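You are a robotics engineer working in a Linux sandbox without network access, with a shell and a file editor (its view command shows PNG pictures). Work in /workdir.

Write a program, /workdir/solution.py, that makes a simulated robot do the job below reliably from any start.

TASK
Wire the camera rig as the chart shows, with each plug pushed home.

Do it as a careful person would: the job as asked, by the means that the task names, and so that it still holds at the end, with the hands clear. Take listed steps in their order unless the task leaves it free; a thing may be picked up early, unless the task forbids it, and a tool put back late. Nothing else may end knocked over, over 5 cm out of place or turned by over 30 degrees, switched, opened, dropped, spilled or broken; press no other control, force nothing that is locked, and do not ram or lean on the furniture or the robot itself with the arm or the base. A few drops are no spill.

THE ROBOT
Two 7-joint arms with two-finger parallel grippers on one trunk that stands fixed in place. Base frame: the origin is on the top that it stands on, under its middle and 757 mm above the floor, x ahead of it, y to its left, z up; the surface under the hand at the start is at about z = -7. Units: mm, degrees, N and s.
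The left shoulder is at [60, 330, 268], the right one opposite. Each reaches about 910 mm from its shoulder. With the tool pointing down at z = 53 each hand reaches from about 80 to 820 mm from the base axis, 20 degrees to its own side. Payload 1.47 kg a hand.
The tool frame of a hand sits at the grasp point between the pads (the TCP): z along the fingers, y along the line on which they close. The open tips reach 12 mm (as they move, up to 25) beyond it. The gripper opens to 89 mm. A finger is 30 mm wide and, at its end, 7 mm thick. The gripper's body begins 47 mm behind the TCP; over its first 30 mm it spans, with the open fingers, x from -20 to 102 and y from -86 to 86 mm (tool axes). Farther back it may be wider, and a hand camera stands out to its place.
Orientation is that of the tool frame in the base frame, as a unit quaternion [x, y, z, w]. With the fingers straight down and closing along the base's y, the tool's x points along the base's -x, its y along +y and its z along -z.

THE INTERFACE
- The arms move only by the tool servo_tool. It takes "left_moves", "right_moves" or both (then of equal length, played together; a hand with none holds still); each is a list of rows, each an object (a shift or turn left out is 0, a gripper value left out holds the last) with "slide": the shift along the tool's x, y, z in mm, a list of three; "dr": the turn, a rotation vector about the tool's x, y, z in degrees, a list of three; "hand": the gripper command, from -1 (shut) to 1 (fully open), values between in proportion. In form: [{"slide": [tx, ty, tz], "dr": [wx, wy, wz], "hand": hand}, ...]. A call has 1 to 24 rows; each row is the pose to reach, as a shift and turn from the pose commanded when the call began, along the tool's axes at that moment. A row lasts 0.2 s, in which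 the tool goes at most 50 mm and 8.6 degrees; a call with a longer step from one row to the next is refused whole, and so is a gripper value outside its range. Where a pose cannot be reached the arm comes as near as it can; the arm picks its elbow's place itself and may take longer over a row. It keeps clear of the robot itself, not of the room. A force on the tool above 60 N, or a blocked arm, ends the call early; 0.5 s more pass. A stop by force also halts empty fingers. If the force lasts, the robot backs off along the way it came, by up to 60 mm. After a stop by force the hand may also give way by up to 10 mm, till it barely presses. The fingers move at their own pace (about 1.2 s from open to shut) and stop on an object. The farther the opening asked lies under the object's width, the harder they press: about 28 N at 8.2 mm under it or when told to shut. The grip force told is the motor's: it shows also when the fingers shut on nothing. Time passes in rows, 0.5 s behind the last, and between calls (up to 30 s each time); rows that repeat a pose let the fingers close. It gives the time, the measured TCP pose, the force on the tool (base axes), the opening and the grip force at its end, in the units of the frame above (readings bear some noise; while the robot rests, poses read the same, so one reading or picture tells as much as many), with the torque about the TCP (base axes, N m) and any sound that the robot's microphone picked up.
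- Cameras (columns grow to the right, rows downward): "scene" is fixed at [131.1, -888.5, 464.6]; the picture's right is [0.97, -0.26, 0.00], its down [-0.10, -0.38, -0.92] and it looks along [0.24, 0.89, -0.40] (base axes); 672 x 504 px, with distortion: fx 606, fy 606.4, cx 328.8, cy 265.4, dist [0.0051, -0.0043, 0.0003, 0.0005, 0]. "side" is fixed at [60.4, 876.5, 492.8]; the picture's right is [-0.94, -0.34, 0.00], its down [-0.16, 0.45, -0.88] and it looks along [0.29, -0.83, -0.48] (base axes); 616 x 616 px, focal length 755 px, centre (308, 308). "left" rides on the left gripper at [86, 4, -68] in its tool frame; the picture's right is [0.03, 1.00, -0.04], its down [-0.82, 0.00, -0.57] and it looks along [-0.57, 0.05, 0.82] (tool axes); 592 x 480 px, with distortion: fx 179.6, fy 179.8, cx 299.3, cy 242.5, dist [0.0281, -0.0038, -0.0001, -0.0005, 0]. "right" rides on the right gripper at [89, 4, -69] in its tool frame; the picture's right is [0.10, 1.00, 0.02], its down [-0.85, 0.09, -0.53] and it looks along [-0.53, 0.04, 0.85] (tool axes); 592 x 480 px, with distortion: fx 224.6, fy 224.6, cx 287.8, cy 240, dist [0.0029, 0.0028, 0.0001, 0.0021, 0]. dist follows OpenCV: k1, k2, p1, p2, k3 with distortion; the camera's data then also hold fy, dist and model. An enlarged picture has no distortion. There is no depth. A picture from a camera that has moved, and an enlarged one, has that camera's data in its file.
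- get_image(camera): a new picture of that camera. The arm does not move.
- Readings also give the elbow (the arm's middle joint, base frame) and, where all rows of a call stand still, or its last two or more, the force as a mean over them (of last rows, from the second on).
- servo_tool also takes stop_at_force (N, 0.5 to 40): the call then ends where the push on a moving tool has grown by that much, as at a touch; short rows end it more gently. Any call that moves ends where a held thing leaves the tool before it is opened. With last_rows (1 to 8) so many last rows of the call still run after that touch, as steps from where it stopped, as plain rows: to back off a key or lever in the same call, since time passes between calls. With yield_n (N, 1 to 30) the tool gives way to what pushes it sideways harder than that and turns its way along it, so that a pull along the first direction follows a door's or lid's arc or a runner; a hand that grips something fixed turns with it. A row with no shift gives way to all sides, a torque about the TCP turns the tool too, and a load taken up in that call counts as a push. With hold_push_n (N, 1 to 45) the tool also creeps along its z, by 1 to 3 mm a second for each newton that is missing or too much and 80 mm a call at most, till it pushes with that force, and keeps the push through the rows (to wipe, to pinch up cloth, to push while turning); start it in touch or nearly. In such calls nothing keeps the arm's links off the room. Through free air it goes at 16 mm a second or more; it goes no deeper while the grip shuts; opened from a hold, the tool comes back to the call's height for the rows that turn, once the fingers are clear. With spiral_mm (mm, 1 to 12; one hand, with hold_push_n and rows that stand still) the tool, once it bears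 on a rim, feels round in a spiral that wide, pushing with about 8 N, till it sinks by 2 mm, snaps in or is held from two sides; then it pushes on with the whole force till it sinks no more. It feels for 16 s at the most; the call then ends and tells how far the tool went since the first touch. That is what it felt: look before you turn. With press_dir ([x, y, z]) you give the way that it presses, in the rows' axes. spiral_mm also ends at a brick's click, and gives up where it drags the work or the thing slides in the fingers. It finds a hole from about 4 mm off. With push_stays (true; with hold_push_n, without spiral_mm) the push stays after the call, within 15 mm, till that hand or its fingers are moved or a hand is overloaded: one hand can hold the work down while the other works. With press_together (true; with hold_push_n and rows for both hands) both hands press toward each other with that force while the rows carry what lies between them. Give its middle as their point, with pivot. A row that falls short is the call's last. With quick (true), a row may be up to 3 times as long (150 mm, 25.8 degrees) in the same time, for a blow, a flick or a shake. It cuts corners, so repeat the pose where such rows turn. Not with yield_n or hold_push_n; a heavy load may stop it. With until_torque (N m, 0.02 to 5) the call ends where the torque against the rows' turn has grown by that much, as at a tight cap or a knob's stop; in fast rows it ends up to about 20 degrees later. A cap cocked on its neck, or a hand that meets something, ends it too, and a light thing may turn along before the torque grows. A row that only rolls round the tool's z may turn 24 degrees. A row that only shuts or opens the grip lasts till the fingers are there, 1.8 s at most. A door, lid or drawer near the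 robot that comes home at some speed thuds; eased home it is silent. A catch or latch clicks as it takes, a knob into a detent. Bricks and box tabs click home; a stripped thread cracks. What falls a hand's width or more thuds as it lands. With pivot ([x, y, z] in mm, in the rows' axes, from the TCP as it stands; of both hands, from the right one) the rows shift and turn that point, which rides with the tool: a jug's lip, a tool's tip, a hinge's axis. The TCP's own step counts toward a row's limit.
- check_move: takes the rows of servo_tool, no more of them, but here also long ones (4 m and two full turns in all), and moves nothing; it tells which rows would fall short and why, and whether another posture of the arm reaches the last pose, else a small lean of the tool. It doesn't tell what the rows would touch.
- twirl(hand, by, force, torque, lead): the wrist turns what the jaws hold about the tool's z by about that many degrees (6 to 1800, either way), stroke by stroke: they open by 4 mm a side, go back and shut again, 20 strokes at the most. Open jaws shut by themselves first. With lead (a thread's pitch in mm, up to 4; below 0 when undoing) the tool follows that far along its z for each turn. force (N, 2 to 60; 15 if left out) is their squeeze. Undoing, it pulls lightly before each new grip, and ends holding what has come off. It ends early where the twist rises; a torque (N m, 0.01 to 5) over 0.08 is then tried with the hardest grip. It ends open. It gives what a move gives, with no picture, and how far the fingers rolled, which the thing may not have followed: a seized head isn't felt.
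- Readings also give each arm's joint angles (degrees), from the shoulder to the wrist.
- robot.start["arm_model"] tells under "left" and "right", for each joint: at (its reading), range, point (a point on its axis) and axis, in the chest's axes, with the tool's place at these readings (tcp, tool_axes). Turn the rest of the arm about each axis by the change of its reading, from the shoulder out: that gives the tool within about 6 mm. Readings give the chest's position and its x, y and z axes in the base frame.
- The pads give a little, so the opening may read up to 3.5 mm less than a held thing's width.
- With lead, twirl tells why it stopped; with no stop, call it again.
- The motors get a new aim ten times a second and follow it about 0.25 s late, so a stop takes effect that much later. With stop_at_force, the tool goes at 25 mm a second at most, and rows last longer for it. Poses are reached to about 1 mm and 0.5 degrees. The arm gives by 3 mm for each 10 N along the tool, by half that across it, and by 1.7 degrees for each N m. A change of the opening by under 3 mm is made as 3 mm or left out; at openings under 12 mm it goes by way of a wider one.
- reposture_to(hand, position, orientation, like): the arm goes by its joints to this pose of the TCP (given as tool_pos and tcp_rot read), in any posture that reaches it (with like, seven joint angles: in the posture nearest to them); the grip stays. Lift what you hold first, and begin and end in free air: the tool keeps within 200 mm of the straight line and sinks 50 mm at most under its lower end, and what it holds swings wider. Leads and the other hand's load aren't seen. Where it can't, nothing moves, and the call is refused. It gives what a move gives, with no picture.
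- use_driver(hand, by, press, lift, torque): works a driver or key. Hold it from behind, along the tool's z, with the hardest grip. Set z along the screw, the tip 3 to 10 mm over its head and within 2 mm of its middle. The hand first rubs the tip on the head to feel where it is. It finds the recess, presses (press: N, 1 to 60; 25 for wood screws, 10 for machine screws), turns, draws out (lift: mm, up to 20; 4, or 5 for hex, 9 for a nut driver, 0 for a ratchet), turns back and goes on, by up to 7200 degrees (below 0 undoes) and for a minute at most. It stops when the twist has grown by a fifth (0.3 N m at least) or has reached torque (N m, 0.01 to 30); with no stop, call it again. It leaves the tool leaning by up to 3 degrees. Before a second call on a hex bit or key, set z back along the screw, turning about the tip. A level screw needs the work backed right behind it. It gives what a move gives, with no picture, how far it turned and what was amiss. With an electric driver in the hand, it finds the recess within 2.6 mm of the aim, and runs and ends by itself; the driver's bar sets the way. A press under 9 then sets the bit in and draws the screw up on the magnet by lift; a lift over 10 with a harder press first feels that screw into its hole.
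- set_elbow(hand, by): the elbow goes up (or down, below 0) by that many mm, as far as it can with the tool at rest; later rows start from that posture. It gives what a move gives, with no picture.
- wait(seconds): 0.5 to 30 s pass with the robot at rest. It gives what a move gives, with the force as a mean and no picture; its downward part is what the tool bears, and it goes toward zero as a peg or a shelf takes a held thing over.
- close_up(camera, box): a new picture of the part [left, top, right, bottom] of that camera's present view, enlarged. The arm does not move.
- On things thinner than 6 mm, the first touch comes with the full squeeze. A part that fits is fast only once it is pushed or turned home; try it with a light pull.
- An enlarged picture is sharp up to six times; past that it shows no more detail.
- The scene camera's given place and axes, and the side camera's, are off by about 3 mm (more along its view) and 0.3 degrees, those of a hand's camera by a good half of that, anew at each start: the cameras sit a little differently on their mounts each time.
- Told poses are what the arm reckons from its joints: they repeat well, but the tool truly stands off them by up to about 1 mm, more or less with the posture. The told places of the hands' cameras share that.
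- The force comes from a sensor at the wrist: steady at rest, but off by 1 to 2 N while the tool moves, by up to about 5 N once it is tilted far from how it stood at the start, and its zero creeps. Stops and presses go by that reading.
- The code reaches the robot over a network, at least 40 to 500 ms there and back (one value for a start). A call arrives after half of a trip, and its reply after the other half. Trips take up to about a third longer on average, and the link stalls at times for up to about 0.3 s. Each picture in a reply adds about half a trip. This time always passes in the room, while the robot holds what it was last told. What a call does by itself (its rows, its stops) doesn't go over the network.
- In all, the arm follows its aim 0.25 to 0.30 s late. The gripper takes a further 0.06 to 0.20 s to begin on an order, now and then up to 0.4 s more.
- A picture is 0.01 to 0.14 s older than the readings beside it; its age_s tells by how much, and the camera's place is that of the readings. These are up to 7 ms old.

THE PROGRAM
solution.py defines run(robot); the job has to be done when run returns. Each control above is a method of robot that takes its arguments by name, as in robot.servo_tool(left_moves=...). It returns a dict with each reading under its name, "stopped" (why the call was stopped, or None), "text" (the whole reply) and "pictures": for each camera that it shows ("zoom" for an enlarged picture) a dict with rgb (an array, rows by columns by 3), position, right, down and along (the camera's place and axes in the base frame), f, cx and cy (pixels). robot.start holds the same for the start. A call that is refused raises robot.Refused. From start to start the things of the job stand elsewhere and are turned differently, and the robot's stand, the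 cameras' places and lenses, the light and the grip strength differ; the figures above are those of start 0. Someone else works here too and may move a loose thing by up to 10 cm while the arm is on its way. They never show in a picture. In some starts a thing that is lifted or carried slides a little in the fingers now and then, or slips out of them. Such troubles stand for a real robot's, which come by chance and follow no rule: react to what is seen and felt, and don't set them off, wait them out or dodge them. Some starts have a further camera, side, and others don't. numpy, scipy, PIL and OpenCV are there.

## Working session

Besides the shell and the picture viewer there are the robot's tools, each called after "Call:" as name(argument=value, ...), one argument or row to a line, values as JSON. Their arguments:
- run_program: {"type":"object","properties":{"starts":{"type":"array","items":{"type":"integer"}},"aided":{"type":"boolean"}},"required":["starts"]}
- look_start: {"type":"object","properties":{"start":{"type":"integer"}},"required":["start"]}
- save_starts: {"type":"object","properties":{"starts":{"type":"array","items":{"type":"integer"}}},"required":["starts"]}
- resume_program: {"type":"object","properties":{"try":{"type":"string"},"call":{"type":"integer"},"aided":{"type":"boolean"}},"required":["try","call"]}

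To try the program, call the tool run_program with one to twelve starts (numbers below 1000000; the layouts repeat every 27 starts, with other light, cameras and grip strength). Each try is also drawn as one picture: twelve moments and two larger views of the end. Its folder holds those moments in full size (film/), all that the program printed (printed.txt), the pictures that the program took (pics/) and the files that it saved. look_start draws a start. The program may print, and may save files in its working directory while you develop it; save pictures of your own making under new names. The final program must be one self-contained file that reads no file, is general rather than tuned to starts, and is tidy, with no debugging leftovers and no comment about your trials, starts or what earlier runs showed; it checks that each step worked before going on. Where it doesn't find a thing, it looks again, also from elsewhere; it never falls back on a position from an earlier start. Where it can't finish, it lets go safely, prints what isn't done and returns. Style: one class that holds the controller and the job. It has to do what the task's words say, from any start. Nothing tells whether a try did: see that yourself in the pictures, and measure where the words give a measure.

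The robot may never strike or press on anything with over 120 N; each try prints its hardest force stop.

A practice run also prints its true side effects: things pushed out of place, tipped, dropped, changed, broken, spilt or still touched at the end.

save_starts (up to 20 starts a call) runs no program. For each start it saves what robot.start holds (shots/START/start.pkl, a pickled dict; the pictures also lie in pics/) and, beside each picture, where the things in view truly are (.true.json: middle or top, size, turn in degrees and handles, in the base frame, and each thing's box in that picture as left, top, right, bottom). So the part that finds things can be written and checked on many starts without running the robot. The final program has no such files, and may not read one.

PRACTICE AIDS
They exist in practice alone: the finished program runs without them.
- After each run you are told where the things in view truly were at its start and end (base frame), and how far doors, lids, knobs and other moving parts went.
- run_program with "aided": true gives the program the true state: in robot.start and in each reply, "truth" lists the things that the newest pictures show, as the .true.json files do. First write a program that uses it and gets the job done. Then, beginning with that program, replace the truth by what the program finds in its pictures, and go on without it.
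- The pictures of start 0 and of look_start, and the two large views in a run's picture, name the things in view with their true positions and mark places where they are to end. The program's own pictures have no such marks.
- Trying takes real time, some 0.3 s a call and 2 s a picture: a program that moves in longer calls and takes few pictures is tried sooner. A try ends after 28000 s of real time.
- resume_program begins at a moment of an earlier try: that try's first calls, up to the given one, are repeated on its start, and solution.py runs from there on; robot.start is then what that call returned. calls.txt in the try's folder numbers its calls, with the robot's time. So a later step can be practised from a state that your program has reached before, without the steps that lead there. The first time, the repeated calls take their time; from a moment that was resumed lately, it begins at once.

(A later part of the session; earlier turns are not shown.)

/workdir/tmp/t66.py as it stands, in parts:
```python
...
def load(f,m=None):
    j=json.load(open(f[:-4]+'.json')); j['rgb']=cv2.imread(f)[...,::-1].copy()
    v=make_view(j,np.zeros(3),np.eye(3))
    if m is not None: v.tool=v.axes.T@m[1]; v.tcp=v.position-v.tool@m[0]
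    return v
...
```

```bash
cd /workdir && sed -n 1,400p src/c_job.py
```

```text
# ------------------------------------------------------------------------------------ the job

class RigWirer:
    """Drives the robot and does the job."""

    def __init__(self, robot):
        self.robot = robot
        self.reading = robot.start
        self.first_views = {hand: make_view(robot.start["pictures"][hand], *self.tool(hand)) for hand in HANDS}
        self.mounts = {hand: np.zeros(6) for hand in HANDS}
        self.origin, self.yaw, self.scale = np.zeros(3), 0.0, 1.0
        self.colours = ()
        self.sockets = []
        self.phantoms = []
        self.misses = []
        self.goes = 0
        self.snapped = False
        self.pops = 0

    # Readings and motion.

    def tool(self, hand):
        return (np.array(self.reading[f"{hand}_tool_pos"], float),
                Rotation.from_quat(self.reading[f"{hand}_tcp_rot"]).as_matrix())

    def joints(self, hand):
        return list(self.reading[f"{hand}_joint angles"])

    def pose(self, hand):
        tcp, tool = self.tool(hand)
        wrist = heading(tcp[:2] - SHOULDER[hand]) + SIDE[hand] * (self.joints(hand)[6] + 180)
        return wound(make_pose(tcp, *angles(tool @ FINGERS_DOWN)), wrist)

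    def force(self, hand):
        """The force on the tool, in the rig's axes."""
        return np.array(self.reading[f"{hand}_ft_force"]) @ turn(self.yaw)

    def opening(self, hand):
        return self.reading[f"{hand}_gripper_width"]

    def is_holding(self, hand):
        return self.opening(hand) > 1.0 and self.reading[f"{hand}_gripper_force"] > 8.0

    def has(self, hand, *widths):
        """Whether the fingers have stopped on something of one of these widths."""
        return any(abs(self.opening(hand) - width * self.scale) < 1.8 for width in widths)

    def ask(self, control, **arguments):
        """Calls one of the robot's controls and listens for plugs that go home or come out."""
        reply = getattr(self.robot, control)(**arguments)
        sounds = " ".join(line for line in reply["text"].splitlines() if line.startswith("heard"))
        self.snapped = sounds.rfind("snap") > sounds.rfind("pop") or self.snapped
        self.pops += sounds.count("pop")
        return reply

    def servo(self, hand, rows, **options):
        self.reading = self.ask("servo_tool", **{f"{hand}_moves": rows}, **options)

    def rows(self, hand, poses):
        tcp, tool = self.tool(hand)
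        return [{"slide": ((pose[:3] - tcp) @ tool).tolist(),
                 "dr": Rotation.from_matrix(tool.T @ turn(*pose[3:]) @ FINGERS_DOWN).as_rotvec(degrees=True).tolist()}
                for pose in poses]

    def move(self, hand, *goals, pace=38.0, **options):
        """Goes through the goals and tells whether the hand got to the last one."""
        path = [self.pose(hand)]
        for goal in goals:
            path += waypoints(hand, path[-1], goal, pace)
        for first in range(1, len(path), 22):
            self.servo(hand, self.rows(hand, path[first:first + 22]), **options)
            off = self.pose(hand) - path[first:first + 22][-1]
            if self.reading["stopped"] or np.linalg.norm(off[:3]) > 4 or np.linalg.norm(off[3:]) > 1.0:
                return not self.reading["stopped"] and np.abs(self.pose(hand) - path[-1]).max() < 3
        return True

    def can_reach(self, hand, *poses):
        return "fall short" not in self.ask("check_move", **{f"{hand}_moves": self.rows(hand, poses)})["text"]

    def set_fingers(self, hand, opening):
        self.servo(hand, [{"hand": float(np.clip(2 * opening / FULL_OPENING - 1, -1, 1))}])

    def lift_clear(self, hand):
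        """Lifts the open fingers out of the leads; a cord that is caught on them is slackened or twisted off."""
        for attempt, limit in enumerate(DRAG_FORCE * np.array([1, 1, 1, 1, 1, 2, 2, 3, 3, 4, 5])):
            if attempt:
                depth, _, height = self.in_rig(self.pose(hand)[:3])
                slack = self.toward_rig(self.pose(hand), np.clip(-depth - 60, 0, 30))
                twisted = slack + [0, 0, -np.clip(height - 70, 0, 20), -SIDE[hand] * 50 * (-1) ** attempt, 0, 0]
                room = height > 125 or attempt > 2 and height > 60 and self.clears_rig(twisted, self.opening(hand))
                self.move(hand, twisted if room else slack, pace=10.0, stop_at_force=SNAG_FORCE)
            out = self.pose(hand) - np.r_[20 * self.tool(hand)[1][:, 2], 0, 0, 0]
            self.move(hand, out, at_height(out, max(out[2], self.origin[2] + FREE_HEIGHT)), pace=12.0,
                      stop_at_force=limit)
            if not self.reading["stopped"]:
                return

    def reposture(self, hand, upper_joints):
        """Gives a raised arm the posture that comes nearest to these angles of its three upper joints."""
        with suppress(self.robot.Refused):
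            self.reading = self.ask("reposture_to", hand=hand, position=list(self.reading[f"{hand}_tool_pos"]),
                                    orientation=list(self.reading[f"{hand}_tcp_rot"]),
                                    like=[*upper_joints, *self.joints(hand)[3:]])

    def ease_elbow(self, hand):
        """Swings an upper arm aside that stands upright and twisted, where the hand would move in jerks."""
        over = self.reading[f"{hand}_elbow"][2] - ELBOW_HEIGHT
        if over > 20 and abs(self.joints(hand)[2]) > 40:
            with suppress(self.robot.Refused):
                self.reading = self.ask("set_elbow", hand=hand, by=-over)

    def unwind(self, hand):
        """Takes a hand high up and off the rig, and gives its arm the plain posture there."""
        raised = at_height(self.pose(hand), max(self.pose(hand)[2], self.origin[2] + 2 * HOVER_HEIGHT))
        self.move(hand, raised, self.off_rig(raised, 110))
        if self.pose(hand)[2] > self.origin[2] + FREE_HEIGHT:
            self.reposture(hand, (0, 0, 0))

    def back_away(self, hand):
        """Draws a hand that the robot itself hems in toward the middle of the mat."""
        pose, middle = self.pose(hand), self.from_rig([-150, 0, 0])
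        step = (middle - pose[:3])[:2] * 80 / max(80, distance(middle, pose))
        self.move(hand, pose + np.r_[step, 0, 0, 0, 0], pace=12.0, stop_at_force=DRAG_FORCE)

    def travel(self, hand, goal):
        """Takes an empty hand over everything on the table to a pose, and tells whether it got there."""
        high = self.origin[2] + HOVER_HEIGHT
        for attempt in range(3):
            over = [at_height(pose, high) for pose in (self.pose(hand), goal) if pose[2] < high - 5]
            wary = {"stop_at_force": 3 * SNAG_FORCE} if self.reading["stopped"] else {}
            arrived = self.move(hand, *over, goal, **wary)
            if self.reading["stopped"]:
                self.lift_clear(hand)
            elif attempt == 0 and np.any(np.abs(self.joints(hand)[:3]) > WOUND_UP):
                self.unwind(hand)
            elif arrived:
                return True
            else:
                self.back_away(hand)
        return False

    def park(self, hand):
        aside = make_pose([280, SIDE[hand] * 590, 280], SIDE[hand] * 60)
        if np.linalg.norm(self.pose(hand)[:3] - aside[:3]) > 20:
            self.travel(hand, aside)
        return distance(self.pose(hand), aside) < 100

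    def bring(self, hand, goal):
        """Takes a hand to a pose, once the other arm is out of its way."""
        other = OTHER[hand]
        if not self.park(other):
            return False
        if stretch(other, goal) < ARM_ROOM + 60 and self.joints(other)[0] < ELBOW_OUT[0] - 20:
            self.reposture(other, ELBOW_OUT)
        return self.travel(hand, goal)

    # Looking.

    def picture(self, hand, points=None):
        """A view from a hand's camera, enlarged on the points if any are given."""
        tcp, tool = self.tool(hand)
        if points is None:
            picture = self.ask("get_image", camera=hand)["pictures"][hand]
        else:
            first = self.first_views[hand]
            pixels = project(first, first.tcp + (points - tcp) @ tool @ first.tool.T)
            size = np.array(first.rgb.shape[1::-1]) - 1
            low = np.clip(pixels.min(0), 0, size - 30)
            box = np.r_[low, np.clip(pixels.max(0), low + 30, size)].round().astype(int).tolist()
            picture = self.ask("close_up", camera=hand, box=box)["pictures"]["zoom"]
        return remount(make_view(picture, tcp, tool), self.mounts[hand])

    def from_rig(self, points):
        return self.origin + np.asarray(points, float) @ turn(self.yaw).T

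    def in_rig(self, points):
        return (points - self.origin) @ turn(self.yaw)

    def rig_pose(self, depth, across, height, pitch=0.0):
        return make_pose(self.from_rig([depth, across, height]), self.yaw, pitch)

    def is_mat(self, points):
        """Which points lie on the free mat between the rig and the robot's feet."""
        x, y = points[..., 0], points[..., 1]
        beside_foot = np.abs(np.abs(y) - SHOULDER["left"][1]) > 90
        return (self.in_rig(points)[..., 0] < -4) & ((x > 150) | beside_foot & (x > 40) & (np.hypot(x, y) > 85))

    def find_rig(self):
        """Finds the rig roughly, from high above."""
        for ahead, aside, height in ((440, 180, 350), (390, 150, 400), (480, 230, 380)):
            for hand in sorted(HANDS, key=lambda hand: SIDE[hand] * self.pose(hand)[1]):
                self.move(hand, make_pose([ahead, SIDE[hand] * aside, height], 0, 10))
            score, origin, yaw = rough_rig([self.picture(hand) for hand in HANDS])
            if score > 0.7:
                self.origin, self.yaw = origin, yaw
                return True
        return False

    def calibrate(self, hand):
        """Finds how the hand's camera sits, from its open fingers against the mat."""
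        for depth, across in ((-160, 240), (-130, 330), (-200, 170)):
            self.move(hand, self.rig_pose(depth, SIDE[hand] * across, 200, -20))
            tcp, tool = self.tool(hand)
            view = self.picture(hand, tcp + lattice([-17, 17], [-56, 56], [-20, 16]) @ tool.T)
            error = mount_error(view, self.opening(hand))
            if error is not None:
                self.mounts[hand] = error
                return

    def read_chart(self):
        """Reads which lead goes in which row, through the open fingers."""
        strip = np.array([[[80 + 0.35 * z, y, z] for y in span(16, 2)] for z in np.arange(380, 125, -1.5)])
        for depth, height in ((-90, 290), (-140, 250)):
            for hand in HANDS:
                self.bring(hand, self.rig_pose(depth, 0, height, 25))
                points = self.from_rig(strip)
                self.colours = chart_colours(self.picture(hand, points.reshape(-1, 3)), points)
                if self.colours:
                    return True
        return False

    def face_views(self, hand, stands, across, back):
        """Views of a stretch of the rig's face from two places in front of it."""
        views = []
        for stand in stands:
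            self.move(hand, self.rig_pose(-70 - back, SIDE[hand] * stand, 95 + back, 20))
            views.append(self.picture(hand, self.from_rig(lattice([0], SIDE[hand] * np.array(across), [5, 60]))))
        return views

    def measure_side(self, hand):
        """Measures the controller's sockets and those of the devices on this hand's side."""
        self.park(OTHER[hand])
        for back in (0, 15, 30):
            ports = fit_ports(self.face_views(hand, (-45, 65), (-130, 130), back), self.origin, self.yaw)
            if ports:
                break
        else:
            return
        self.origin, self.yaw, self.scale = ports.places.mean(0) - SOCKET_HEIGHT * UP, ports.yaw, ports.scale
        devices = {row: None for row, place in enumerate(DEVICE_PLACES) if SIDE[hand] * place > 0}
        for back in (0, 15, 30):
            missing = [row for row, place in devices.items() if place is None]
            views = self.face_views(hand, (240 - back, 350), (170, 420), back) if missing else []
            for row in missing:
                guess = self.from_rig([0, DEVICE_PLACES[row], SOCKET_HEIGHT])
                devices[row] = fit_device_socket(views, guess, turn(self.yaw) * self.scale, SOCKET_KINDS[row])
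        for row, place in devices.items():
            if place is not None:
                self.sockets += [Record(name=names[row], colour=self.colours[row], place=where, filled=False)
                                 for names, where in ((DEVICE_NAMES, place), (PORT_NAMES, ports.places[row]))]

    def overview(self, hand, aside=150.0, depth=-120.0):
        """A plan of the mat on this hand's side, without the plugs that are home."""
        middle = self.in_rig(np.array([self.from_rig([depth, 0, 0])[0], 0, 0]))[1]
        self.bring(hand, self.rig_pose(depth, middle + SIDE[hand] * aside, 380, -9))
        edges = middle + SIDE[hand] * np.array([[-170, 230], [190, 600]])
        views = [self.picture(hand, self.from_rig(lattice([depth - 220, depth + 110], across, [0])))
                 for across in edges]
        plan = make_plan(views, self.origin + BODY_HEIGHT / 2 * UP, self.yaw, (depth - 280, 0),
                         (edges.min(), edges.max()), 0.8, self.is_mat)
        for socket in self.sockets:
            if socket.filled:
                erase(plan.shares[socket.colour], plan, flat(on_plan(plan, self.home_pose(socket))), -30, 20, 14)
        return plan

    def loose_plugs(self, plan, colour):
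        """What looks like a lead's loose plugs in a plan, each with the run of its cord."""
        shunned = [plug.pose for plug in self.phantoms if plug.colour == colour]
        plugs = [plug for plug in find_plugs(plan, colour, self.scale)
                 if plug.score > 1.2 or all(distance(plug.pose, pose) > 12 for pose in shunned)]
        for plug in plugs:
            plug.cord = trace_cord(plug)
            plug.score -= 0.2 * ramp(len(plug.cord), 12, 4)
        return sorted(plugs, key=lambda plug: -plug.score)[:len(self.open_sockets(colour))]

    def hidden_plugs(self, plan, colour):
        """Stand-ins for a lead's loose plugs, at those ends of its cord that lead to no filled socket."""
        seated = [on_plan(plan, self.home_pose(socket)) for socket in self.filled_sockets(colour)]
        ends = sorted(cord_ends(plan, colour), key=lambda end: -sum(distance(end.pose, pose) for pose in seated))
        return ends[:2 - len(seated)]

    def stand_in(self, plug):
        """The nearest end of the cord that shows of a stuck plug's lead, by which it may be drawn out."""
        ends = self.hidden_plugs(self.overview(near_hand(plug.pose)), plug.colour)
        return min(ends, key=lambda end: distance(end.pose, plug.pose), default=plug)

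    def search(self, colour):
        """Looks from one place after another till a lead's loose plugs are found, or else an end of its cord."""
        sockets, plugs, plans = self.open_sockets(colour), [], []
        near = near_hand(self.in_rig(sockets[0].place))
        for aside, depth in ((150, -120), (40, -220), (380, -100)):
            for hand in (near, OTHER[near]):
                plans.append(self.overview(hand, aside, depth))
                for plug in self.loose_plugs(plans[-1], colour):
                    if all(distance(old.pose, plug.pose) > 11 or old.score < plug.score for old in plugs):
                        plugs = [old for old in plugs if distance(old.pose, plug.pose) > 11] + [plug]
                plugs = sorted(plugs, key=lambda plug: -plug.score)[:len(sockets)]
                if len(plugs) == len(sockets) and plugs[-1].score > 0.95:
                    return plugs
            if len(plugs) == len(sockets) and plugs[-1].score > 0.8:
                return plugs
        ends = [end for plan in plans if not plugs for end in self.hidden_plugs(plan, colour)]
        return plugs or sorted(ends, key=lambda end: -self.in_rig(end.pose[:3])[0] - CORD_STEP * len(end.cord))[:1]

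    def view_of(self, hand, pose):
        return self.picture(hand, pose[:3] + lattice([-85, 60], [-50, 50], [0]) @ turn(pose[3]).T)

    def close_plan(self, view, pose):
        level = at_height(pose, self.origin[2] + BODY_HEIGHT / 2)
        return make_plan([view], level[:3], pose[3], (-100, 75), (-80, 80), 0.5, self.is_mat)

    def close_look(self, hand, plug):
        """The plug under the hand as it lies now, exactly and with what is round it; None if it isn't there."""
        views = [self.view_of(hand, plug.pose)]
        self.move(hand, min((shifted(self.pose(hand), left=side) for side in (-80, 80)),
                            key=lambda pose: strain(hand, pose) + self.in_rig(pose[:3])[0] / 200))
        views.append(self.view_of(hand, plug.pose))
        plan = self.close_plan(views[0], plug.pose)
        near = [other for other in find_plugs(plan, plug.colour, self.scale) if distance(other.pose, plug.pose) < 25]
        for guess in sorted(near, key=lambda other: distance(other.pose, plug.pose))[:1] + [plug]:
            fit = fit_loose_plug(views, PLUGS[plug.colour], self.scale, guess.pose)
            if fit.seen > 0.34:
                if abs(fit.pose[4]) < 4 and fit.pose[2] < plan.corner[2] + 2.5:
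                    fit.pose[:5] = on_plan(plan, fit.pose)[:5]
                if abs(fit.pose[5]) < 6 or PLUGS[plug.colour].round:
                    fit.pose[5] = 0.0
                exact = Record(colour=plug.colour, pose=fit.pose, plan=plan)
                exact.cord = trace_cord(exact)
                return exact
        return None

    def look_in_hand(self, way, kind):
        """The held plug's tip in the hand's axes, and its pitch; None if it doesn't sit well."""
        pose = self.pose(way.hand)
        axes = turn(*pose[3:])
        guess = make_pose(pose[:3] + axes @ way.middle, *pose[3:])
        view = self.picture(way.hand, guess[:3] + lattice([-40, 60], [-15, 15], [0]) @ axes.T)
        trials = lattice(span(14, 1), [0], span(4, 2), [0], span(33, 3), [0])
        trials[:, 2] += GRIP_BACK * np.sin(np.radians(trials[:, 4]))
        fit = fit_plug([view], kind, self.scale, guess, trials, np.array([4, 0.5, 1.0, 1, 8, 2]), held=True)
        middle, pitch = (fit.pose[:3] - pose[:3]) @ axes, fit.change[4]
        tip = middle + turn(*fit.change[3:])[:, 0] * (BODY_LENGTH / 2 + kind.pin) * self.scale
        well = fit.seen > 0.35 and -20 < pitch < 10 and 3 < middle[0] < 20 and self.has(way.hand, kind.width)
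        return Record(tip=tip, pitch=pitch) if well else None

    def gap(self, socket):
        """How far a plug stands out of its socket, as seen from above; None if it doesn't show."""
        home, kind = self.home_pose(socket), PLUGS[socket.colour]
        hand, seat = self.hand_for(socket)
        self.bring(hand, at_height(seat, self.origin[2] + HOVER_HEIGHT))
        view = self.picture(hand, home[:3] + lattice([-60, 20], [-30, 30], [0]) @ turn(self.yaw).T)
        fit = fit_plug([view], kind, self.scale, home, lattice(np.arange(-kind.pin, 4), span(2, 1), *[[0]] * 4),
                       np.array([10, 2, 0.3, 2, 1, 2]))
        return -fit.change[0] if fit.seen > 0.28 else None

    # Choosing how to take a plug.

    def open_sockets(self, colour):
        """A lead's sockets that have no plug yet, from right to left."""
        return sorted((socket for socket in self.sockets if socket.colour == colour and not socket.filled),
                      key=lambda socket: self.in_rig(socket.place)[1])

    def filled_sockets(self, colour):
        return [socket for socket in self.sockets if socket.colour == colour and socket.filled]

    def missed(self, colour, place, by_cord=False):
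        """How often a lead's plug, or its cord, could not be taken near a place."""
        return sum(miss.colour == colour and (miss.part == "cord") == by_cord
                   and distance(miss.place, place) < (15 if by_cord else 45) for miss in self.misses)

    def note_miss(self, plug, part, place):
        self.misses.append(Record(colour=plug.colour, part=part, place=place, lying=plug.pose))

    def is_stuck(self, plug):
        """Whether a plug has stayed where it is through two goes."""
        return sum(miss.colour == plug.colour and distance(miss.lying, plug.pose) < 45 for miss in self.misses) > 1

    def slack(self, colour, place, behind):
        """The length that a lead has to spare with a point that far behind its loose plug at the place."""
        return CORD_LENGTH - behind - sum(distance(place, socket.place) for socket in self.filled_sockets(colour))

    def home_pose(self, socket):
        return shifted(make_pose(socket.place, self.yaw), -BODY_LENGTH / 2 * self.scale)

    def seat_pose(self, socket, like):
        """The hand's pose with a well held plug home in the socket, wound like the given pose."""
        return wound(shifted(self.home_pose(socket), -GRIP_BACK, up=GRIP_HEIGHT - BODY_HEIGHT / 2), like[3])

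    def hand_for(self, socket):
        """The hand on a socket's side of the rig, and its pose for the plug in that socket."""
        return near_hand(socket.place), self.seat_pose(socket, self.home_pose(socket))

    def on_mat(self, pose, opening):
        """The pose at the height at which the hand all but touches the mat."""
        return shifted(pose, up=self.origin[2] + GRIP_HEIGHT - TIP_REACH - hand_outline(pose, opening)[:, 2].min())

    def body_grip(self, lying):
        """The hand's pose for the body of a plug, tilted as that is; one on its side is taken by its faces."""
```

```bash
cd /workdir && sed -n 400,803p src/c_job.py
```

```text
        """The hand's pose for the body of a plug, tilted as that is; one on its side is taken by its faces."""
        roll = lying[5] if abs(lying[5]) < 65 else lying[5] - 90 * np.sign(lying[5])
        tilt = lying[3], np.clip(lying[4], -25, 15), np.clip(roll, -45, 45)
        ahead, _, up = turn(*tilt).T
        pose = make_pose(lying[:3] - GRIP_BACK * ahead + (GRIP_HEIGHT - BODY_HEIGHT / 2 - 2) * up, *tilt)
        pose[:3] += up / up[2] * max(0.0, self.on_mat(pose, USB.width)[2] - pose[2])
        return pose

    def corner_grip(self, lying):
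        """The pose of a hand that leans ahead, to get at a plug near the robot with its fingers' corners."""
        return self.on_mat(make_pose(lying[:3], lying[3], LEAN), 0)

    def cord_grip(self, cord):
        return make_pose([*cord[:2], self.origin[2] + TIP_REACH], cord[2])

    def clears_rig(self, pose, opening):
        """Whether the hand can come straight down to a pose, past the rig and the seated plugs."""
        depth, across, height = self.in_rig(hand_outline(pose, opening)).T
        hit = (depth > -5) & (height < 88) | (depth > 15) & (np.abs(across) > 250) & (height < 118)
        for socket in self.sockets:
            if socket.filled:
                reach = np.where(depth > -BODY_LENGTH - 4, PLUGS[socket.colour].width / 2 + 2, 5)
                hit |= (depth > -45) & (np.abs(across - self.in_rig(socket.place)[1]) < reach) & (height < 42)
        return not hit.any()

    def ways_to_take(self, plug, socket):
        """Ways to take a plug, best first: by its body, by a corner, or by its cord to get it into the clear."""
        strangers, under = clutter(plug.plan, plug, plug.cord), buried(plug)
        hemmed_in = len(under) or covered(strangers, plug.plan, flat(plug.pose), -30, 20, (-20, 20)) > 30
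        misses = self.missed(plug.colour, plug.pose)
        trouble = 13 * is_overlaid(plug) + misses * (12 if hemmed_in else 6)
        grips = [(trouble, self.body_grip(plug.pose), "body", 0),
                 (trouble + 4, self.corner_grip(plug.pose), "corner", 0)]
        for k in range(4, min(len(plug.cord), 36), 2):
            point, behind = plug.cord[k], BODY_LENGTH / 2 + BOOT_LENGTH + k * CORD_STEP
            cost = 4.5 + 0.8 * self.goes + behind / 60 + covered(strangers, plug.plan, point, -18, 18, (-17, 17)) / 20
            cost += 5 * ramp(self.slack(plug.colour, point, behind), 70, 10)
            cost += 4 * self.missed(plug.colour, point, by_cord=True)
            cost += (2.0 if behind < max(under) + 20 else -2.5 * (misses > 0)) if len(under) else 0
            grips.append((cost, self.cord_grip(point), "cord", behind))
        ways = []
        for cost, grip, part, behind in grips if plug.score else grips[2:]:
            passed = under[under < behind]
            back_out = passed.max() + BODY_LENGTH + PLUGS[plug.colour].pin if len(passed) else 0
            for hand, pose in holds(grip) if self.clears_rig(grip, PLUGS[plug.colour].width + 4) else []:
                onward = strain(hand, self.seat_pose(socket, pose))
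                direct = part == "body" and onward <= 1
                effort = strain(hand, pose) + abs(pose[3]) / 900 + stretch(hand, pose) / 1000
                ways.append(Record(hand=hand, grip=pose, part=part, direct=direct, roll=0.0, back_out=back_out,
                                   behind=behind, drag=behind > 70 or not plug.score,
                                   cost=cost + effort + (onward if direct else 2.5)))
        enough = min((way.cost for way in ways if not way.drag), default=np.inf)
        for way in (way for way in ways if way.drag):
            way.cost += max(0, self.free_place(way, plug, socket).cost - 80) / 100 if way.cost < enough else 3
        return sorted(ways, key=lambda way: way.cost)

    def places_for(self, way, plug, socket):
        """Places (x, y, heading) to which a plug might be carried or dragged, and what each one costs."""
        leads = clutter(plug.plan, plug, plug.cord)
        if way.drag:
            lengths, bends = lattice(np.arange(30, 220, 15), span(60, 10)).T
            bearings = np.radians(heading(way.grip - plug.pose) + bends)
            along = np.c_[np.cos(bearings), np.sin(bearings)]
            places = flat(plug.pose) + np.c_[along * lengths[:, None], bends]
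            paths = np.linspace(way.grip[:2], places[:, :2] + along * distance(way.grip, plug.pose), 120)
            crossed = read(leads, cells(plug.plan, paths)).sum(0) * np.linalg.norm(paths[1] - paths[0], axis=1)
            extra = lengths - max(way.back_out, 60 if plug.score else 130)
            costs = np.maximum(-3 * extra, 0.4 * extra) + 1.5 * np.abs(bends) + 8 * crossed
            costs += 500 * ~self.is_mat(np.c_[paths[-1], 0 * bends])
        else:
            spots = self.from_rig(lattice(np.arange(-255, -70, 20), np.arange(-460, 461, 20), [0]))
            places = np.concatenate([np.c_[spots[:, :2], np.full(len(spots), self.yaw + off)] for off in (0, -30, 30)])
            costs = 0.4 * np.abs(np.linalg.norm(places[:, :2] - plug.pose[:2], axis=1) - 80)
            costs += np.abs(places[:, 2] - self.yaw) + 0.5 * np.linalg.norm(places[:, :2] - socket.place[:2], axis=1)
        costs += covered(leads, plug.plan, places, -40, 30, (-30, 30), 2.0)
        return places, costs + 3 * np.maximum(0, self.in_rig(places)[:, 0] + 75) + 500 * ~self.is_mat(places)

    def free_place(self, way, plug, socket):
        """A pose in which the hand leaves the plug in the clear, for a grip that reaches the socket, and its cost."""
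        places, costs = self.places_for(way, plug, socket)
        offset = (way.grip - plug.pose)[:3] @ turn(plug.pose[3])
        pitches = (0, LEAN) if way.drag else (LEAN if way.part == "corner" else 0,)
        best = Record(cost=NO_PLACE, pose=way.grip)
        for k, pitch in product(np.argsort(costs)[:600], pitches):
            if costs[k] >= best.cost:
                break
            lying = make_pose([*places[k, :2], plug.pose[2]], places[k, 2])
            pose = make_pose(shifted(lying, *offset)[:3], way.grip[3] + wrap(lying[3] - plug.pose[3]), pitch, way.roll)
            if self.slack(plug.colour, pose, way.behind) < 0 or strain(way.hand, pose) > 0.8:
                continue
            onward = any(strain(hand, grip) < 0.5 and strain(hand, self.seat_pose(socket, grip)) <= 1
                         for hand, grip in holds(self.body_grip(lying)))
            cost = costs[k] + abs(pitch) + (0 if onward else 150 if way.drag else 600)
            cost += max(0, ARM_ROOM + 60 - stretch(OTHER[way.hand], pose))
            if cost < best.cost and self.clears_rig(self.on_mat(pose, WIDE_OPENING), WIDE_OPENING):
                best = Record(cost=cost, pose=self.on_mat(pose, WIDE_OPENING))
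        return best

    # Handling a plug.

    def fetch(self, plug, socket):
        """Grips a plug or its cord in the best way that works, and gives that way; None if it missed."""
        kind, misses = PLUGS[plug.colour], self.missed(plug.colour, plug.pose)
        for way in self.ways_to_take(plug, socket):
            if not self.bring(way.hand, at_height(way.grip, self.origin[2] + HOVER_HEIGHT)):
                continue
            if way.part == "cord":
                plan = self.close_plan(self.view_of(way.hand, shifted(way.grip, up=-TIP_REACH)), way.grip)
                found = find_cord(plan, plug.colour, flat(way.grip))
                if found is None:
                    self.note_miss(plug, way.part, way.grip)
                    return None
                exact, grip, width, wary = plug, self.cord_grip(found), CORD + 4, True
                cord = [flat(shifted(grip, ahead)) for ahead in span(20, 5)]
            else:
                exact = self.close_look(way.hand, plug)
                if exact is None:
                    break
                plan, cord, wary = exact.plan, exact.cord, is_overlaid(exact)
                if wary and not misses:
                    self.note_miss(plug, way.part, exact.pose)
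                    return None
                grip = self.body_grip(exact.pose) if way.part == "body" else self.corner_grip(exact.pose)
                roll = np.radians(exact.pose[5] - grip[5])
                width = (kind.width * abs(np.cos(roll)) + BODY_HEIGHT * abs(np.sin(roll))) * self.scale
            way.grip = wound(grip, way.grip[3])
            options = [option for option in landings(plan, exact, cord, way.grip, width, wary or misses % 2)
                       if self.clears_rig(*option)]
            options = options[misses // 2:] or options
            if not options or not self.can_reach(way.hand, shifted(options[0][0], up=60), options[0][0], way.grip):
                continue
            if not self.grip(way, options, kind):
                self.note_miss(plug, way.part, way.grip)
                return None
            if way.part != "cord":
                tcp, tool = self.tool(way.hand)
                way.middle = (exact.pose[:3] - tcp) @ tool @ FINGERS_DOWN * [1, 0, 1]
                start = FINGER_WIDTH / 2 - way.slide
                end = max(GRIP_BACK + BODY_LENGTH / 2 + kind.pin, start)
                crossed = covered(clutter(plan, exact, cord), plan, flat(way.grip), start, end, (-16, 16)) > 40
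                way.back_out = kind.pin + 18 if crossed and way.part == "body" else 0
                if not self.has(way.hand, kind.width):
                    way.direct, way.roll = False, -50 * np.sign(exact.pose[5])
            return way
        self.phantoms.append(plug)
        self.note_miss(plug, "body", plug.pose)
        return None

    def land(self, hand, landing, opening):
        """Lowers the open fingers to a pose or till they touch something, and tells how much higher they stay."""
        self.set_fingers(hand, opening)
        high, aside = self.pose(hand)[2] - landing[2], -22 * np.tan(np.radians(landing[5]))
        self.move(hand, *(shifted(landing, 0, aside, up) for up in (high, min(high, 60), 22)))
        self.ease_elbow(hand)
        self.move(hand, landing, pace=2.5, stop_at_force=TOUCH_FORCE)
        return max(0.0, self.pose(hand)[2] - landing[2])

    def grip(self, way, options, kind):
        """Puts the open fingers down where they can, slides them along the lead to the grip and shuts them."""
        hand = way.hand
        second = [option for option in options if distance(option[0], options[0][0]) > 18]
        for landing, opening in options[:1] + second[:1]:
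            raised = self.land(hand, landing, opening)
            if raised > (3.0 if way.part == "cord" else 5.0):
                self.move(hand, shifted(landing, up=45))
                continue
            way.slide = (way.grip - landing)[:3] @ turn(landing[3])[:, 0]
            if abs(way.slide) > 1:
                self.move(hand, shifted(landing, way.slide, up=raised), pace=5.0, stop_at_force=SNAG_FORCE)
            self.set_fingers(hand, 0)
            on_cord = self.is_holding(hand) and self.opening(hand) < CORD + 1.8
            if on_cord if way.part == "cord" else self.has(hand, kind.width, BODY_HEIGHT):
                return True
            break
        self.let_go(hand, max(opening, self.opening(hand) + 6))
        return False

    def let_go(self, hand, opening):
        self.set_fingers(hand, opening)
        self.lift_clear(hand)

    def toward_rig(self, pose, way):
        return pose + np.r_[way * turn(self.yaw)[:, 0], 0, 0, 0]

    def off_rig(self, pose, room):
        """The pose drawn back from the rig so far that there is that much room ahead of it."""
        return self.toward_rig(pose, min(0, -self.in_rig(pose[:3])[0] - room))

    def draw_out(self, way, plug):
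        """Slides a plug that was just gripped out from under cords and away from the rig."""
        start = self.pose(way.hand)
        lying = shifted(plug.pose, -way.back_out)
        goal = shifted(start + self.off_rig(lying, 70) - plug.pose, up=4)
        while strain(way.hand, goal) > 1 and distance(start, goal) > 2:
            goal = start + 0.7 * (goal - start)
        if distance(start, goal) > 2:
            self.move(way.hand, goal, pace=10.0, stop_at_force=DRAG_FORCE)

    def pull_along(self, hand, *goals, pace):
        """Takes what the hand holds through the goals; goes on after a tug, and gives up if the lead is caught."""
        rest = self.force(hand)
        for _ in range(3):
            if self.move(hand, at_height(self.pose(hand), goals[0][2]), *goals, pace=pace, stop_at_force=SNAG_FORCE):
                return self.is_holding(hand)
            if not self.is_holding(hand) or np.linalg.norm(self.force(hand) - rest) > SNAG_FORCE:
                break
        return False

    def carry(self, hand, goal):
        """Takes what the hand holds over the other leads to a pose."""
        return self.pull_along(hand, at_height(goal, max(self.origin[2] + CARRY_HEIGHT, goal[2])), goal, pace=20.0)

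    def lay_down(self, hand, *places):
        """Puts what the hand holds on the mat, at the first of the places that the lead reaches, and lets go."""
        if self.is_holding(hand):
            any(self.carry(hand, shifted(place, up=12)) or not self.is_holding(hand) for place in places)
        if self.is_holding(hand):
            pose = self.off_rig(self.pose(hand), 75)
            self.ease_elbow(hand)
            self.move(hand, pose, shifted(self.on_mat(pose, WIDE_OPENING), up=1.5), pace=4.0, stop_at_force=SNAG_FORCE)
        self.let_go(hand, WIDE_OPENING)

    def push(self, hand, socket, line, rest):
        """Pushes along a pose's line, giving way sideways, till the plug snaps; rest is the free hand's force."""
        axes = turn(self.yaw)
        for _ in range(30):
            force, pose = self.force(hand) - rest, self.pose(hand)
            room = ((socket.place - hand_outline(pose, 0)[:35]) @ axes)[:, 0].min()
            astray = np.linalg.norm(((pose - line)[:3] @ axes)[1:]) > 7
            if self.snapped or -force[0] > PUSH_FORCE or room < 2.5 or astray or not self.is_holding(hand):
                break
            ahead = (3.0 if -force[0] < 30 else 2.0) * ramp(np.linalg.norm(force[1:]) + force[0] / 6, 7, 3)
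            step = np.clip(force * [0, 0.15, 0.3], -2, 2) + [ahead, 0, 0]
            self.move(hand, make_pose(pose[:3] + axes @ step, *line[3:]))
        for _ in range(3):
            force = self.force(hand) - rest
            if np.linalg.norm(force) > 6:
                step = force * [0.22, 0.12, 0.25] + [0, 0, 0.08 * force[0]]
                self.move(hand, make_pose(self.pose(hand)[:3] + axes @ step, *line[3:]))
        return self.snapped

    def feel_in(self, hand, socket, held):
        """Sets the held plug's tip on the socket, feels it in and pushes; backs out if it doesn't snap home."""
        yaw, pitch = wrap(self.yaw, self.pose(hand)[3]), 0.0 if -7 < held.pitch < 3 else max(-held.pitch, -6)
        mouth = make_pose(socket.place + SAG * UP - turn(yaw, pitch) @ held.tip, yaw, pitch)
        if not self.pull_along(hand, shifted(mouth, -6), pace=10.0):
            return False
        self.ease_elbow(hand)
        rest = self.force(hand)
        if not self.move(hand, shifted(mouth, -4), shifted(mouth, 5), pace=1.0, stop_at_force=TOUCH_FORCE):
            inward = turn(self.yaw)[:, 0] @ self.tool(hand)[1]
            self.servo(hand, [{}] * 3, hold_push_n=DRAG_FORCE, spiral_mm=4, press_dir=inward.tolist())
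        if not self.push(hand, socket, mouth, rest):
            self.move(hand, shifted(self.pose(hand), -PLUGS[socket.colour].pin - 5), pace=5.0)
        return self.snapped

    def insert(self, way, socket):
        """Brings the held plug before the socket, measures it there and tries to get it home."""
        hand, kind, seat = way.hand, PLUGS[socket.colour], self.seat_pose(socket, way.grip)
        stages = [shifted(seat, -kind.pin - back) for back in (55, 45, 35, 25, 15)]
        stage = next((pose for pose in stages if stretch(hand, pose) > REACH[0]), stages[-1])
        if not self.carry(hand, stage):
            return False
        for aside, up in ((10, -10), (-10, 8), (0, 0)):
            held = self.look_in_hand(way, kind)
            if held is not None and self.feel_in(hand, socket, held):
                return True
            self.move(hand, stage, shifted(stage, 0, aside, up), pace=5.0, stop_at_force=SNAG_FORCE)
        return False

    def plug_in(self, plug, socket):
        """One go at bringing a loose plug home, or else to a place from which that can be done."""
        self.snapped = False
        way = self.fetch(plug, socket)
        if way is None:
            return
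        if way.drag:
            self.move(way.hand, shifted(self.free_place(way, plug, socket).pose, up=9), pace=10.0,
                      stop_at_force=DRAG_FORCE)
            self.let_go(way.hand, 20)
        else:
            self.draw_out(way, plug)
            start = self.pose(way.hand)
            if way.direct and self.insert(way, socket):
                socket.filled = True
                self.misses = [miss for miss in self.misses if miss.colour != plug.colour]
                self.let_go(way.hand, PLUGS[plug.colour].width + 10)
                return
            self.lay_down(way.hand, self.free_place(way, plug, socket).pose, start)
        if way.direct or distance(self.pose(way.hand), way.grip) < 20:
            self.note_miss(plug, way.part, self.pose(way.hand))

    def press_home(self, socket, gap):
        """Feels whether a plug sticks in its socket and pushes it; True if it was found loose or gone."""
        (hand, seat), width = self.hand_for(socket), PLUGS[socket.colour].width
        grip, self.snapped = shifted(seat, -max(gap, 0)), False
        if not self.bring(hand, at_height(grip, self.origin[2] + HOVER_HEIGHT)):
            return False
        self.set_fingers(hand, width + 10)
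        self.move(hand, shifted(grip, up=30))
        self.ease_elbow(hand)
        rest = self.force(hand)
        self.move(hand, grip, pace=3.0, stop_at_force=DRAG_FORCE)
        if self.pose(hand)[2] < grip[2] + 4:
            self.set_fingers(hand, 0)
            socket.filled &= self.opening(hand) > width - 4
            socket.filled |= self.has(hand, width) and self.push(hand, socket, grip, rest)
        self.let_go(hand, width + 10)
        return self.snapped or not socket.filled

    def check_plugs(self):
        """Looks at each plug that went home, and feels for those that may have come loose."""
        gaps = [(self.gap(socket), socket) for socket in sorted(self.sockets, key=lambda socket: socket.place[1])
                if socket.filled]
        for gap, socket in sorted(gaps, key=lambda pair: -np.inf if pair[0] is None else -pair[0]):
            if gap is None or gap > 4 or self.pops > 0:
                self.pops -= self.press_home(socket, gap or 0.0)
        self.pops = 0

    # The job.

    def next_move(self, plugs, sockets):
        """The plug to take next and its socket, so that the lead is spread out and not crossed."""
        if len(plugs) < 2:
            return plugs[0], min(sockets, key=lambda socket: distance(socket.place, plugs[0].pose))
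        right, left = plugs[::-1] if is_left_end(*plugs) else plugs

        def cost(plug, socket, other, side):
            apart = side * (self.in_rig(socket.place) - self.in_rig(other.pose[:3]))[1]
            effort = min((way.cost for way in self.ways_to_take(plug, socket)), default=30)
            doubt = (50 if is_overlaid(plug) else 150) * ramp(plug.score, 1.05, 0.8)
            drag = 0.2 * max(0, distance(socket.place, other.pose) - 250)
            return 12 * effort + doubt + drag - min(apart, 2 * apart, 130)

        moves = sorted([(right, sockets[0], left, -1), (left, sockets[1], right, 1)], key=lambda move: cost(*move))
        return moves[self.goes in (3, 4)][:2]

    def wire(self, colour):
        """Brings both plugs of a lead home, in a few goes each."""
        self.phantoms, self.goes = [], 0
        while self.goes < 7 and self.open_sockets(colour):
            plugs = self.search(colour)
            if not plugs:
                return
            plug, socket = self.next_move(plugs, self.open_sockets(colour))
            gap = self.gap(socket) if self.goes % 2 and distance(plug.pose, socket.place) < 45 else None
            if gap is None:
                self.plug_in(self.stand_in(plug) if self.goes % 2 and self.is_stuck(plug) else plug, socket)
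            else:
                self.press_home(socket, gap)
            self.goes = 0 if socket.filled and not self.pops else self.goes + 1
            if self.pops:
                self.check_plugs()

    def choose_order(self):
        plans = [self.overview(hand) for hand in HANDS[::-1]]
        loops, plugs = {}, {}
        for device, port in zip(self.sockets[::2], self.sockets[1::2]):
            loops[device.colour] = hanging_loop((device.place, port.place), turn(self.yaw)[:, 0])
            plugs[device.colour] = max((self.loose_plugs(plan, device.colour) for plan in plans), key=len)
        return lead_order(loops, plugs)

    def survey(self):
        """Finds the rig, reads the chart and measures the sockets."""
        if self.find_rig():
            for hand in HANDS:
                self.calibrate(hand)
            for hand in HANDS if self.read_chart() else ():
                self.measure_side(hand)

    def clear_hands(self):
        """Puts down whatever the hands hold and takes them aside."""
        for hand in HANDS:
            if self.is_holding(hand) and not self.snapped:
                self.lay_down(hand)
            elif self.pose(hand)[2] < self.origin[2] + CARRY_HEIGHT:
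                self.let_go(hand, self.opening(hand) + 10)
            self.park(hand)

    def guarded(self, step, *arguments):
        """Does a step of the job; if the robot refuses it or a picture makes no sense, it clears the hands."""
        try:
            return step(*arguments)
        except (self.robot.Refused, ArithmeticError, LookupError, ValueError, cv2.error) as error:
            print(f"A step was broken off: {error}")
            return None if step == self.clear_hands else self.guarded(self.clear_hands)

    def run(self):
        self.guarded(self.survey)
        order = (self.guarded(self.choose_order) or self.colours) if self.sockets else ()
        for _ in range(6):
            for colour in order:
                self.guarded(self.wire, colour)
            self.guarded(self.check_plugs)
            if all(socket.filled for socket in self.sockets):
                break
        self.guarded(self.clear_hands)
        done = [socket.name for socket in self.sockets if socket.filled]
        missing = [name for name in DEVICE_NAMES + PORT_NAMES if name not in done]
        print(f"Not done: no plug is home in {', '.join(missing)}." if missing else "All twelve plugs are home.")


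def run(robot):
    RigWirer(robot).run()
```

```bash
cd /workdir && cat > tmp/t67.py <<'E'
import pickle, glob, numpy as np, cv2
rows=[]
for d in sorted(glob.glob('shots/5[01]??')):
    s=int(d.split('/')[1])
    st=pickle.load(open(d+'/start.pkl','rb'))
    r=[s]
    for h in ('left','right'):
        p=st['pictures'][h]; rgb=np.asarray(p['rgb']).astype(np.float32)
        # mat = bluish pixels
        logs=np.log(cv2.blur(rgb,(5,5))+8)
        bl=logs[...,2]-logs[...,0]
        pos=np.array(p['position']);ax=np.array([p['right'],p['down'],p['along']])
        pts=np.stack(np.meshgrid(np.arange(220,420,8),np.arange(-300,300,8),[0]),-1).reshape(-1,3)
        loc=(pts-pos)@ax.T; px=(loc[:,:2]/loc[:,2:]*p['f']+[p['cx'],p['cy']])
        ok=(loc[:,2]>0)&(px[:,0]>2)&(px[:,1]>2)&(px[:,0]<rgb.shape[1]-2)&(px[:,1]<rgb.shape[0]-2)
        px=px[ok].astype(int)
        c=np.median(rgb[px[:,1],px[:,0]],0)
        hp=rgb-cv2.GaussianBlur(rgb,(0,0),2)
        n=1.48*np.median(np.abs(hp[px[:,1],px[:,0]]))
        r+=[*c,n,p['f']]
    rows.append(r)
rows=np.array(rows); np.save('tmp/light.npy',rows)
print(len(rows))
def show(name,v,k=3):
    o=np.argsort(v)
    print(name,'low',[(int(rows[i,0]),round(float(v[i]),2)) for i in o[:k]],'high',[(int(rows[i,0]),round(float(v[i]),2)) for i in o[-k:]],'med',round(float(np.median(v)),2))
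for j,h in ((1,'L'),(6,'R')):
    c=rows[:,j:j+3]
    show(h+' bright',c.mean(1)); show(h+' r-g',np.log(c[:,0]/c[:,1])); show(h+' b-g',np.log(c[:,2]/c[:,1])); show(h+' noise',rows[:,j+3]); show(h+' relnoise',100*rows[:,j+3]/c.mean(1)); show(h+' f',rows[:,j+4])
E
python tmp/t67.py
```

```text
200
L bright low [(5181, 57.67), (5141, 67.0), (5127, 67.33)] high [(5168, 141.0), (5019, 148.67), (5151, 254.67)] med 93.83
L r-g low [(5166, -0.4), (5167, -0.32), (5008, -0.31)] high [(5151, -0.0), (5106, 0.0), (5022, 0.03)] med -0.14
L b-g low [(5063, -0.07), (5197, -0.06), (5058, -0.04)] high [(5003, 0.27), (5064, 0.28), (5095, 0.31)] med 0.09
L noise low [(5127, 1.01), (5161, 1.02), (5190, 1.03)] high [(5187, 3.38), (5061, 3.6), (5128, 3.68)] med 1.69
L relnoise low [(5151, 0.55), (5134, 0.92), (5159, 0.95)] high [(5121, 3.71), (5025, 3.78), (5008, 3.97)] med 1.88
L f low [(5001, 176.1), (5014, 176.2), (5165, 179.6)] high [(5109, 291.2), (5018, 295.2), (5054, 314.9)] med 220.25
R bright low [(5103, 61.0), (5181, 61.83), (5102, 63.67)] high [(5145, 130.67), (5009, 132.33), (5019, 138.0)] med 93.17
R r-g low [(5045, -0.35), (5000, -0.31), (5145, -0.29)] high [(5009, -0.02), (5010, -0.01), (5183, 0.05)] med -0.15
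R b-g low [(5100, -0.11), (5196, -0.1), (5055, -0.09)] high [(5135, 0.25), (5011, 0.26), (5152, 0.27)] med 0.09
R noise low [(5033, 0.36), (5167, 0.89), (5170, 0.95)] high [(5057, 3.46), (5039, 3.53), (5131, 3.8)] med 1.73
R relnoise low [(5033, 0.39), (5078, 1.0), (5167, 1.02)] high [(5074, 3.7), (5106, 3.77), (5088, 4.06)] med 1.84
R f low [(5106, 174.8), (5030, 179.8), (5067, 179.8)] high [(5129, 288.3), (5159, 290.2), (5183, 294.8)] med 220.3
```

```bash
cd /workdir && cat > tmp/t68.py <<'E'
import pickle, sys, numpy as np, cv2
ims=[]
for a in sys.argv[1:]:
    s,h=a[:-1],{'L':'left','R':'right'}[a[-1]]
    st=pickle.load(open(f'shots/{s}/start.pkl','rb'))
    im=cv2.resize(np.asarray(st['pictures'][h]['rgb']),(370,300))[...,::-1].copy()
    cv2.putText(im,a,(5,20),0,0.6,(0,255,255),2); ims.append(im)
while len(ims)%4: ims.append(ims[0]*0)
cv2.imwrite('tmp/a.png',np.vstack([np.hstack(ims[i:i+4]) for i in range(0,len(ims),4)]))
E
python tmp/t68.py 5181L 5151L 5019L 5166L 5022L 5063L 5095L 5008L 5054L 5001L 5183R 5100R
```

```text
(no output)
```

View /workdir/tmp/a.png

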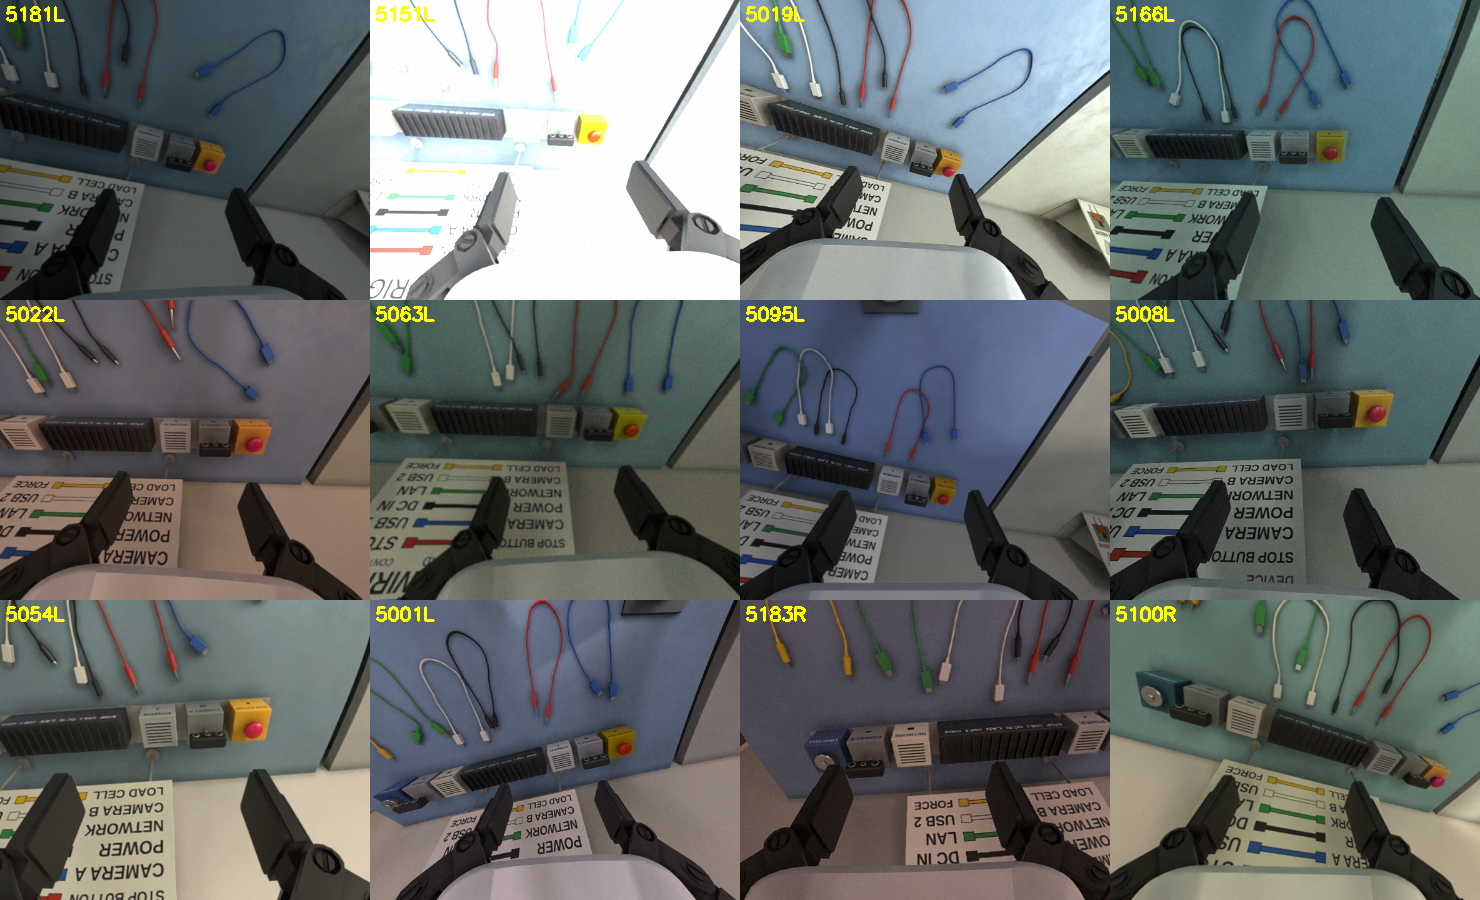

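```bash
cd /workdir && cat > tmp/t69.py <<'E'
import pickle, glob, numpy as np, cv2
rows=[]
for d in sorted(glob.glob('shots/*')):
    try: st=pickle.load(open(d+'/start.pkl','rb'))
    except Exception as e: continue
    for h,p in st['pictures'].items():
        rgb=np.asarray(p['rgb'])
        g=rgb.mean(-1)
        rows.append((d,h,(rgb.min(-1)>250).mean(),np.median(g),cv2.Laplacian(cv2.GaussianBlur(g,(0,0),1),cv2.CV_64F).std()))
print(len(rows))
for k,n in ((2,'sat'),(3,'med'),(4,'sharp')):
    o=sorted(rows,key=lambda r:r[k])
    print(n,[(r[0][6:],r[1],round(r[k],2)) for r in o[:6]],'\n   ',[(r[0][6:],r[1],round(r[k],2)) for r in o[-8:]])
E
python tmp/t69.py; sed -i "s/{'L':'left','R':'right'}/{'L':'left','R':'right','S':'scene'}/" tmp/t68.py; python tmp/t68.py 5151L 5151R 5151S 5019R 5033L 5033R 5033S 5168L
```

```text
928
sat [('0', 'scene', np.float64(0.0)), ('0', 'right', np.float64(0.0)), ('0', 'left', np.float64(0.0)), ('0', 'side', np.float64(0.0)), ('1', 'right', np.float64(0.0)), ('1', 'left', np.float64(0.0))] 
    [('5123', 'left', np.float64(0.01)), ('5026', 'side', np.float64(0.01)), ('5196', 'side', np.float64(0.03)), ('5153', 'side', np.float64(0.03)), ('5189', 'side', np.float64(0.03)), ('5123', 'side', np.float64(0.07)), ('5197', 'side', np.float64(0.08)), ('5151', 'left', np.float64(0.72))]
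med [('5103', 'right', np.float64(58.67)), ('5102', 'right', np.float64(62.0)), ('5091', 'right', np.float64(62.33)), ('5010', 'scene', np.float64(63.0)), ('5155', 'right', np.float64(63.33)), ('5011', 'side', np.float64(67.0))] 
    [('5168', 'side', np.float64(140.0)), ('5006', 'left', np.float64(141.0)), ('5168', 'left', np.float64(143.33)), ('5187', 'left', np.float64(146.0)), ('5131', 'scene', np.float64(150.33)), ('5043', 'left', np.float64(160.67)), ('5019', 'left', np.float64(166.67)), ('5151', 'left', np.float64(254.0))]
sharp [('5169', 'left', np.float64(2.34)), ('5141', 'left', np.float64(2.35)), ('5189', 'left', np.float64(2.48)), ('5181', 'left', np.float64(2.6)), ('5114', 'left', np.float64(2.61)), ('5031', 'left', np.float64(2.69))] 
    [('5054', 'side', np.float64(8.86)), ('5065', 'side', np.float64(8.97)), ('5019', 'side', np.float64(9.0)), ('5139', 'side', np.float64(9.15)), ('5020', 'side', np.float64(9.28)), ('5006', 'side', np.float64(9.36)), ('5191', 'side', np.float64(9.66)), ('5123', 'side', np.float64(10.44))]
```

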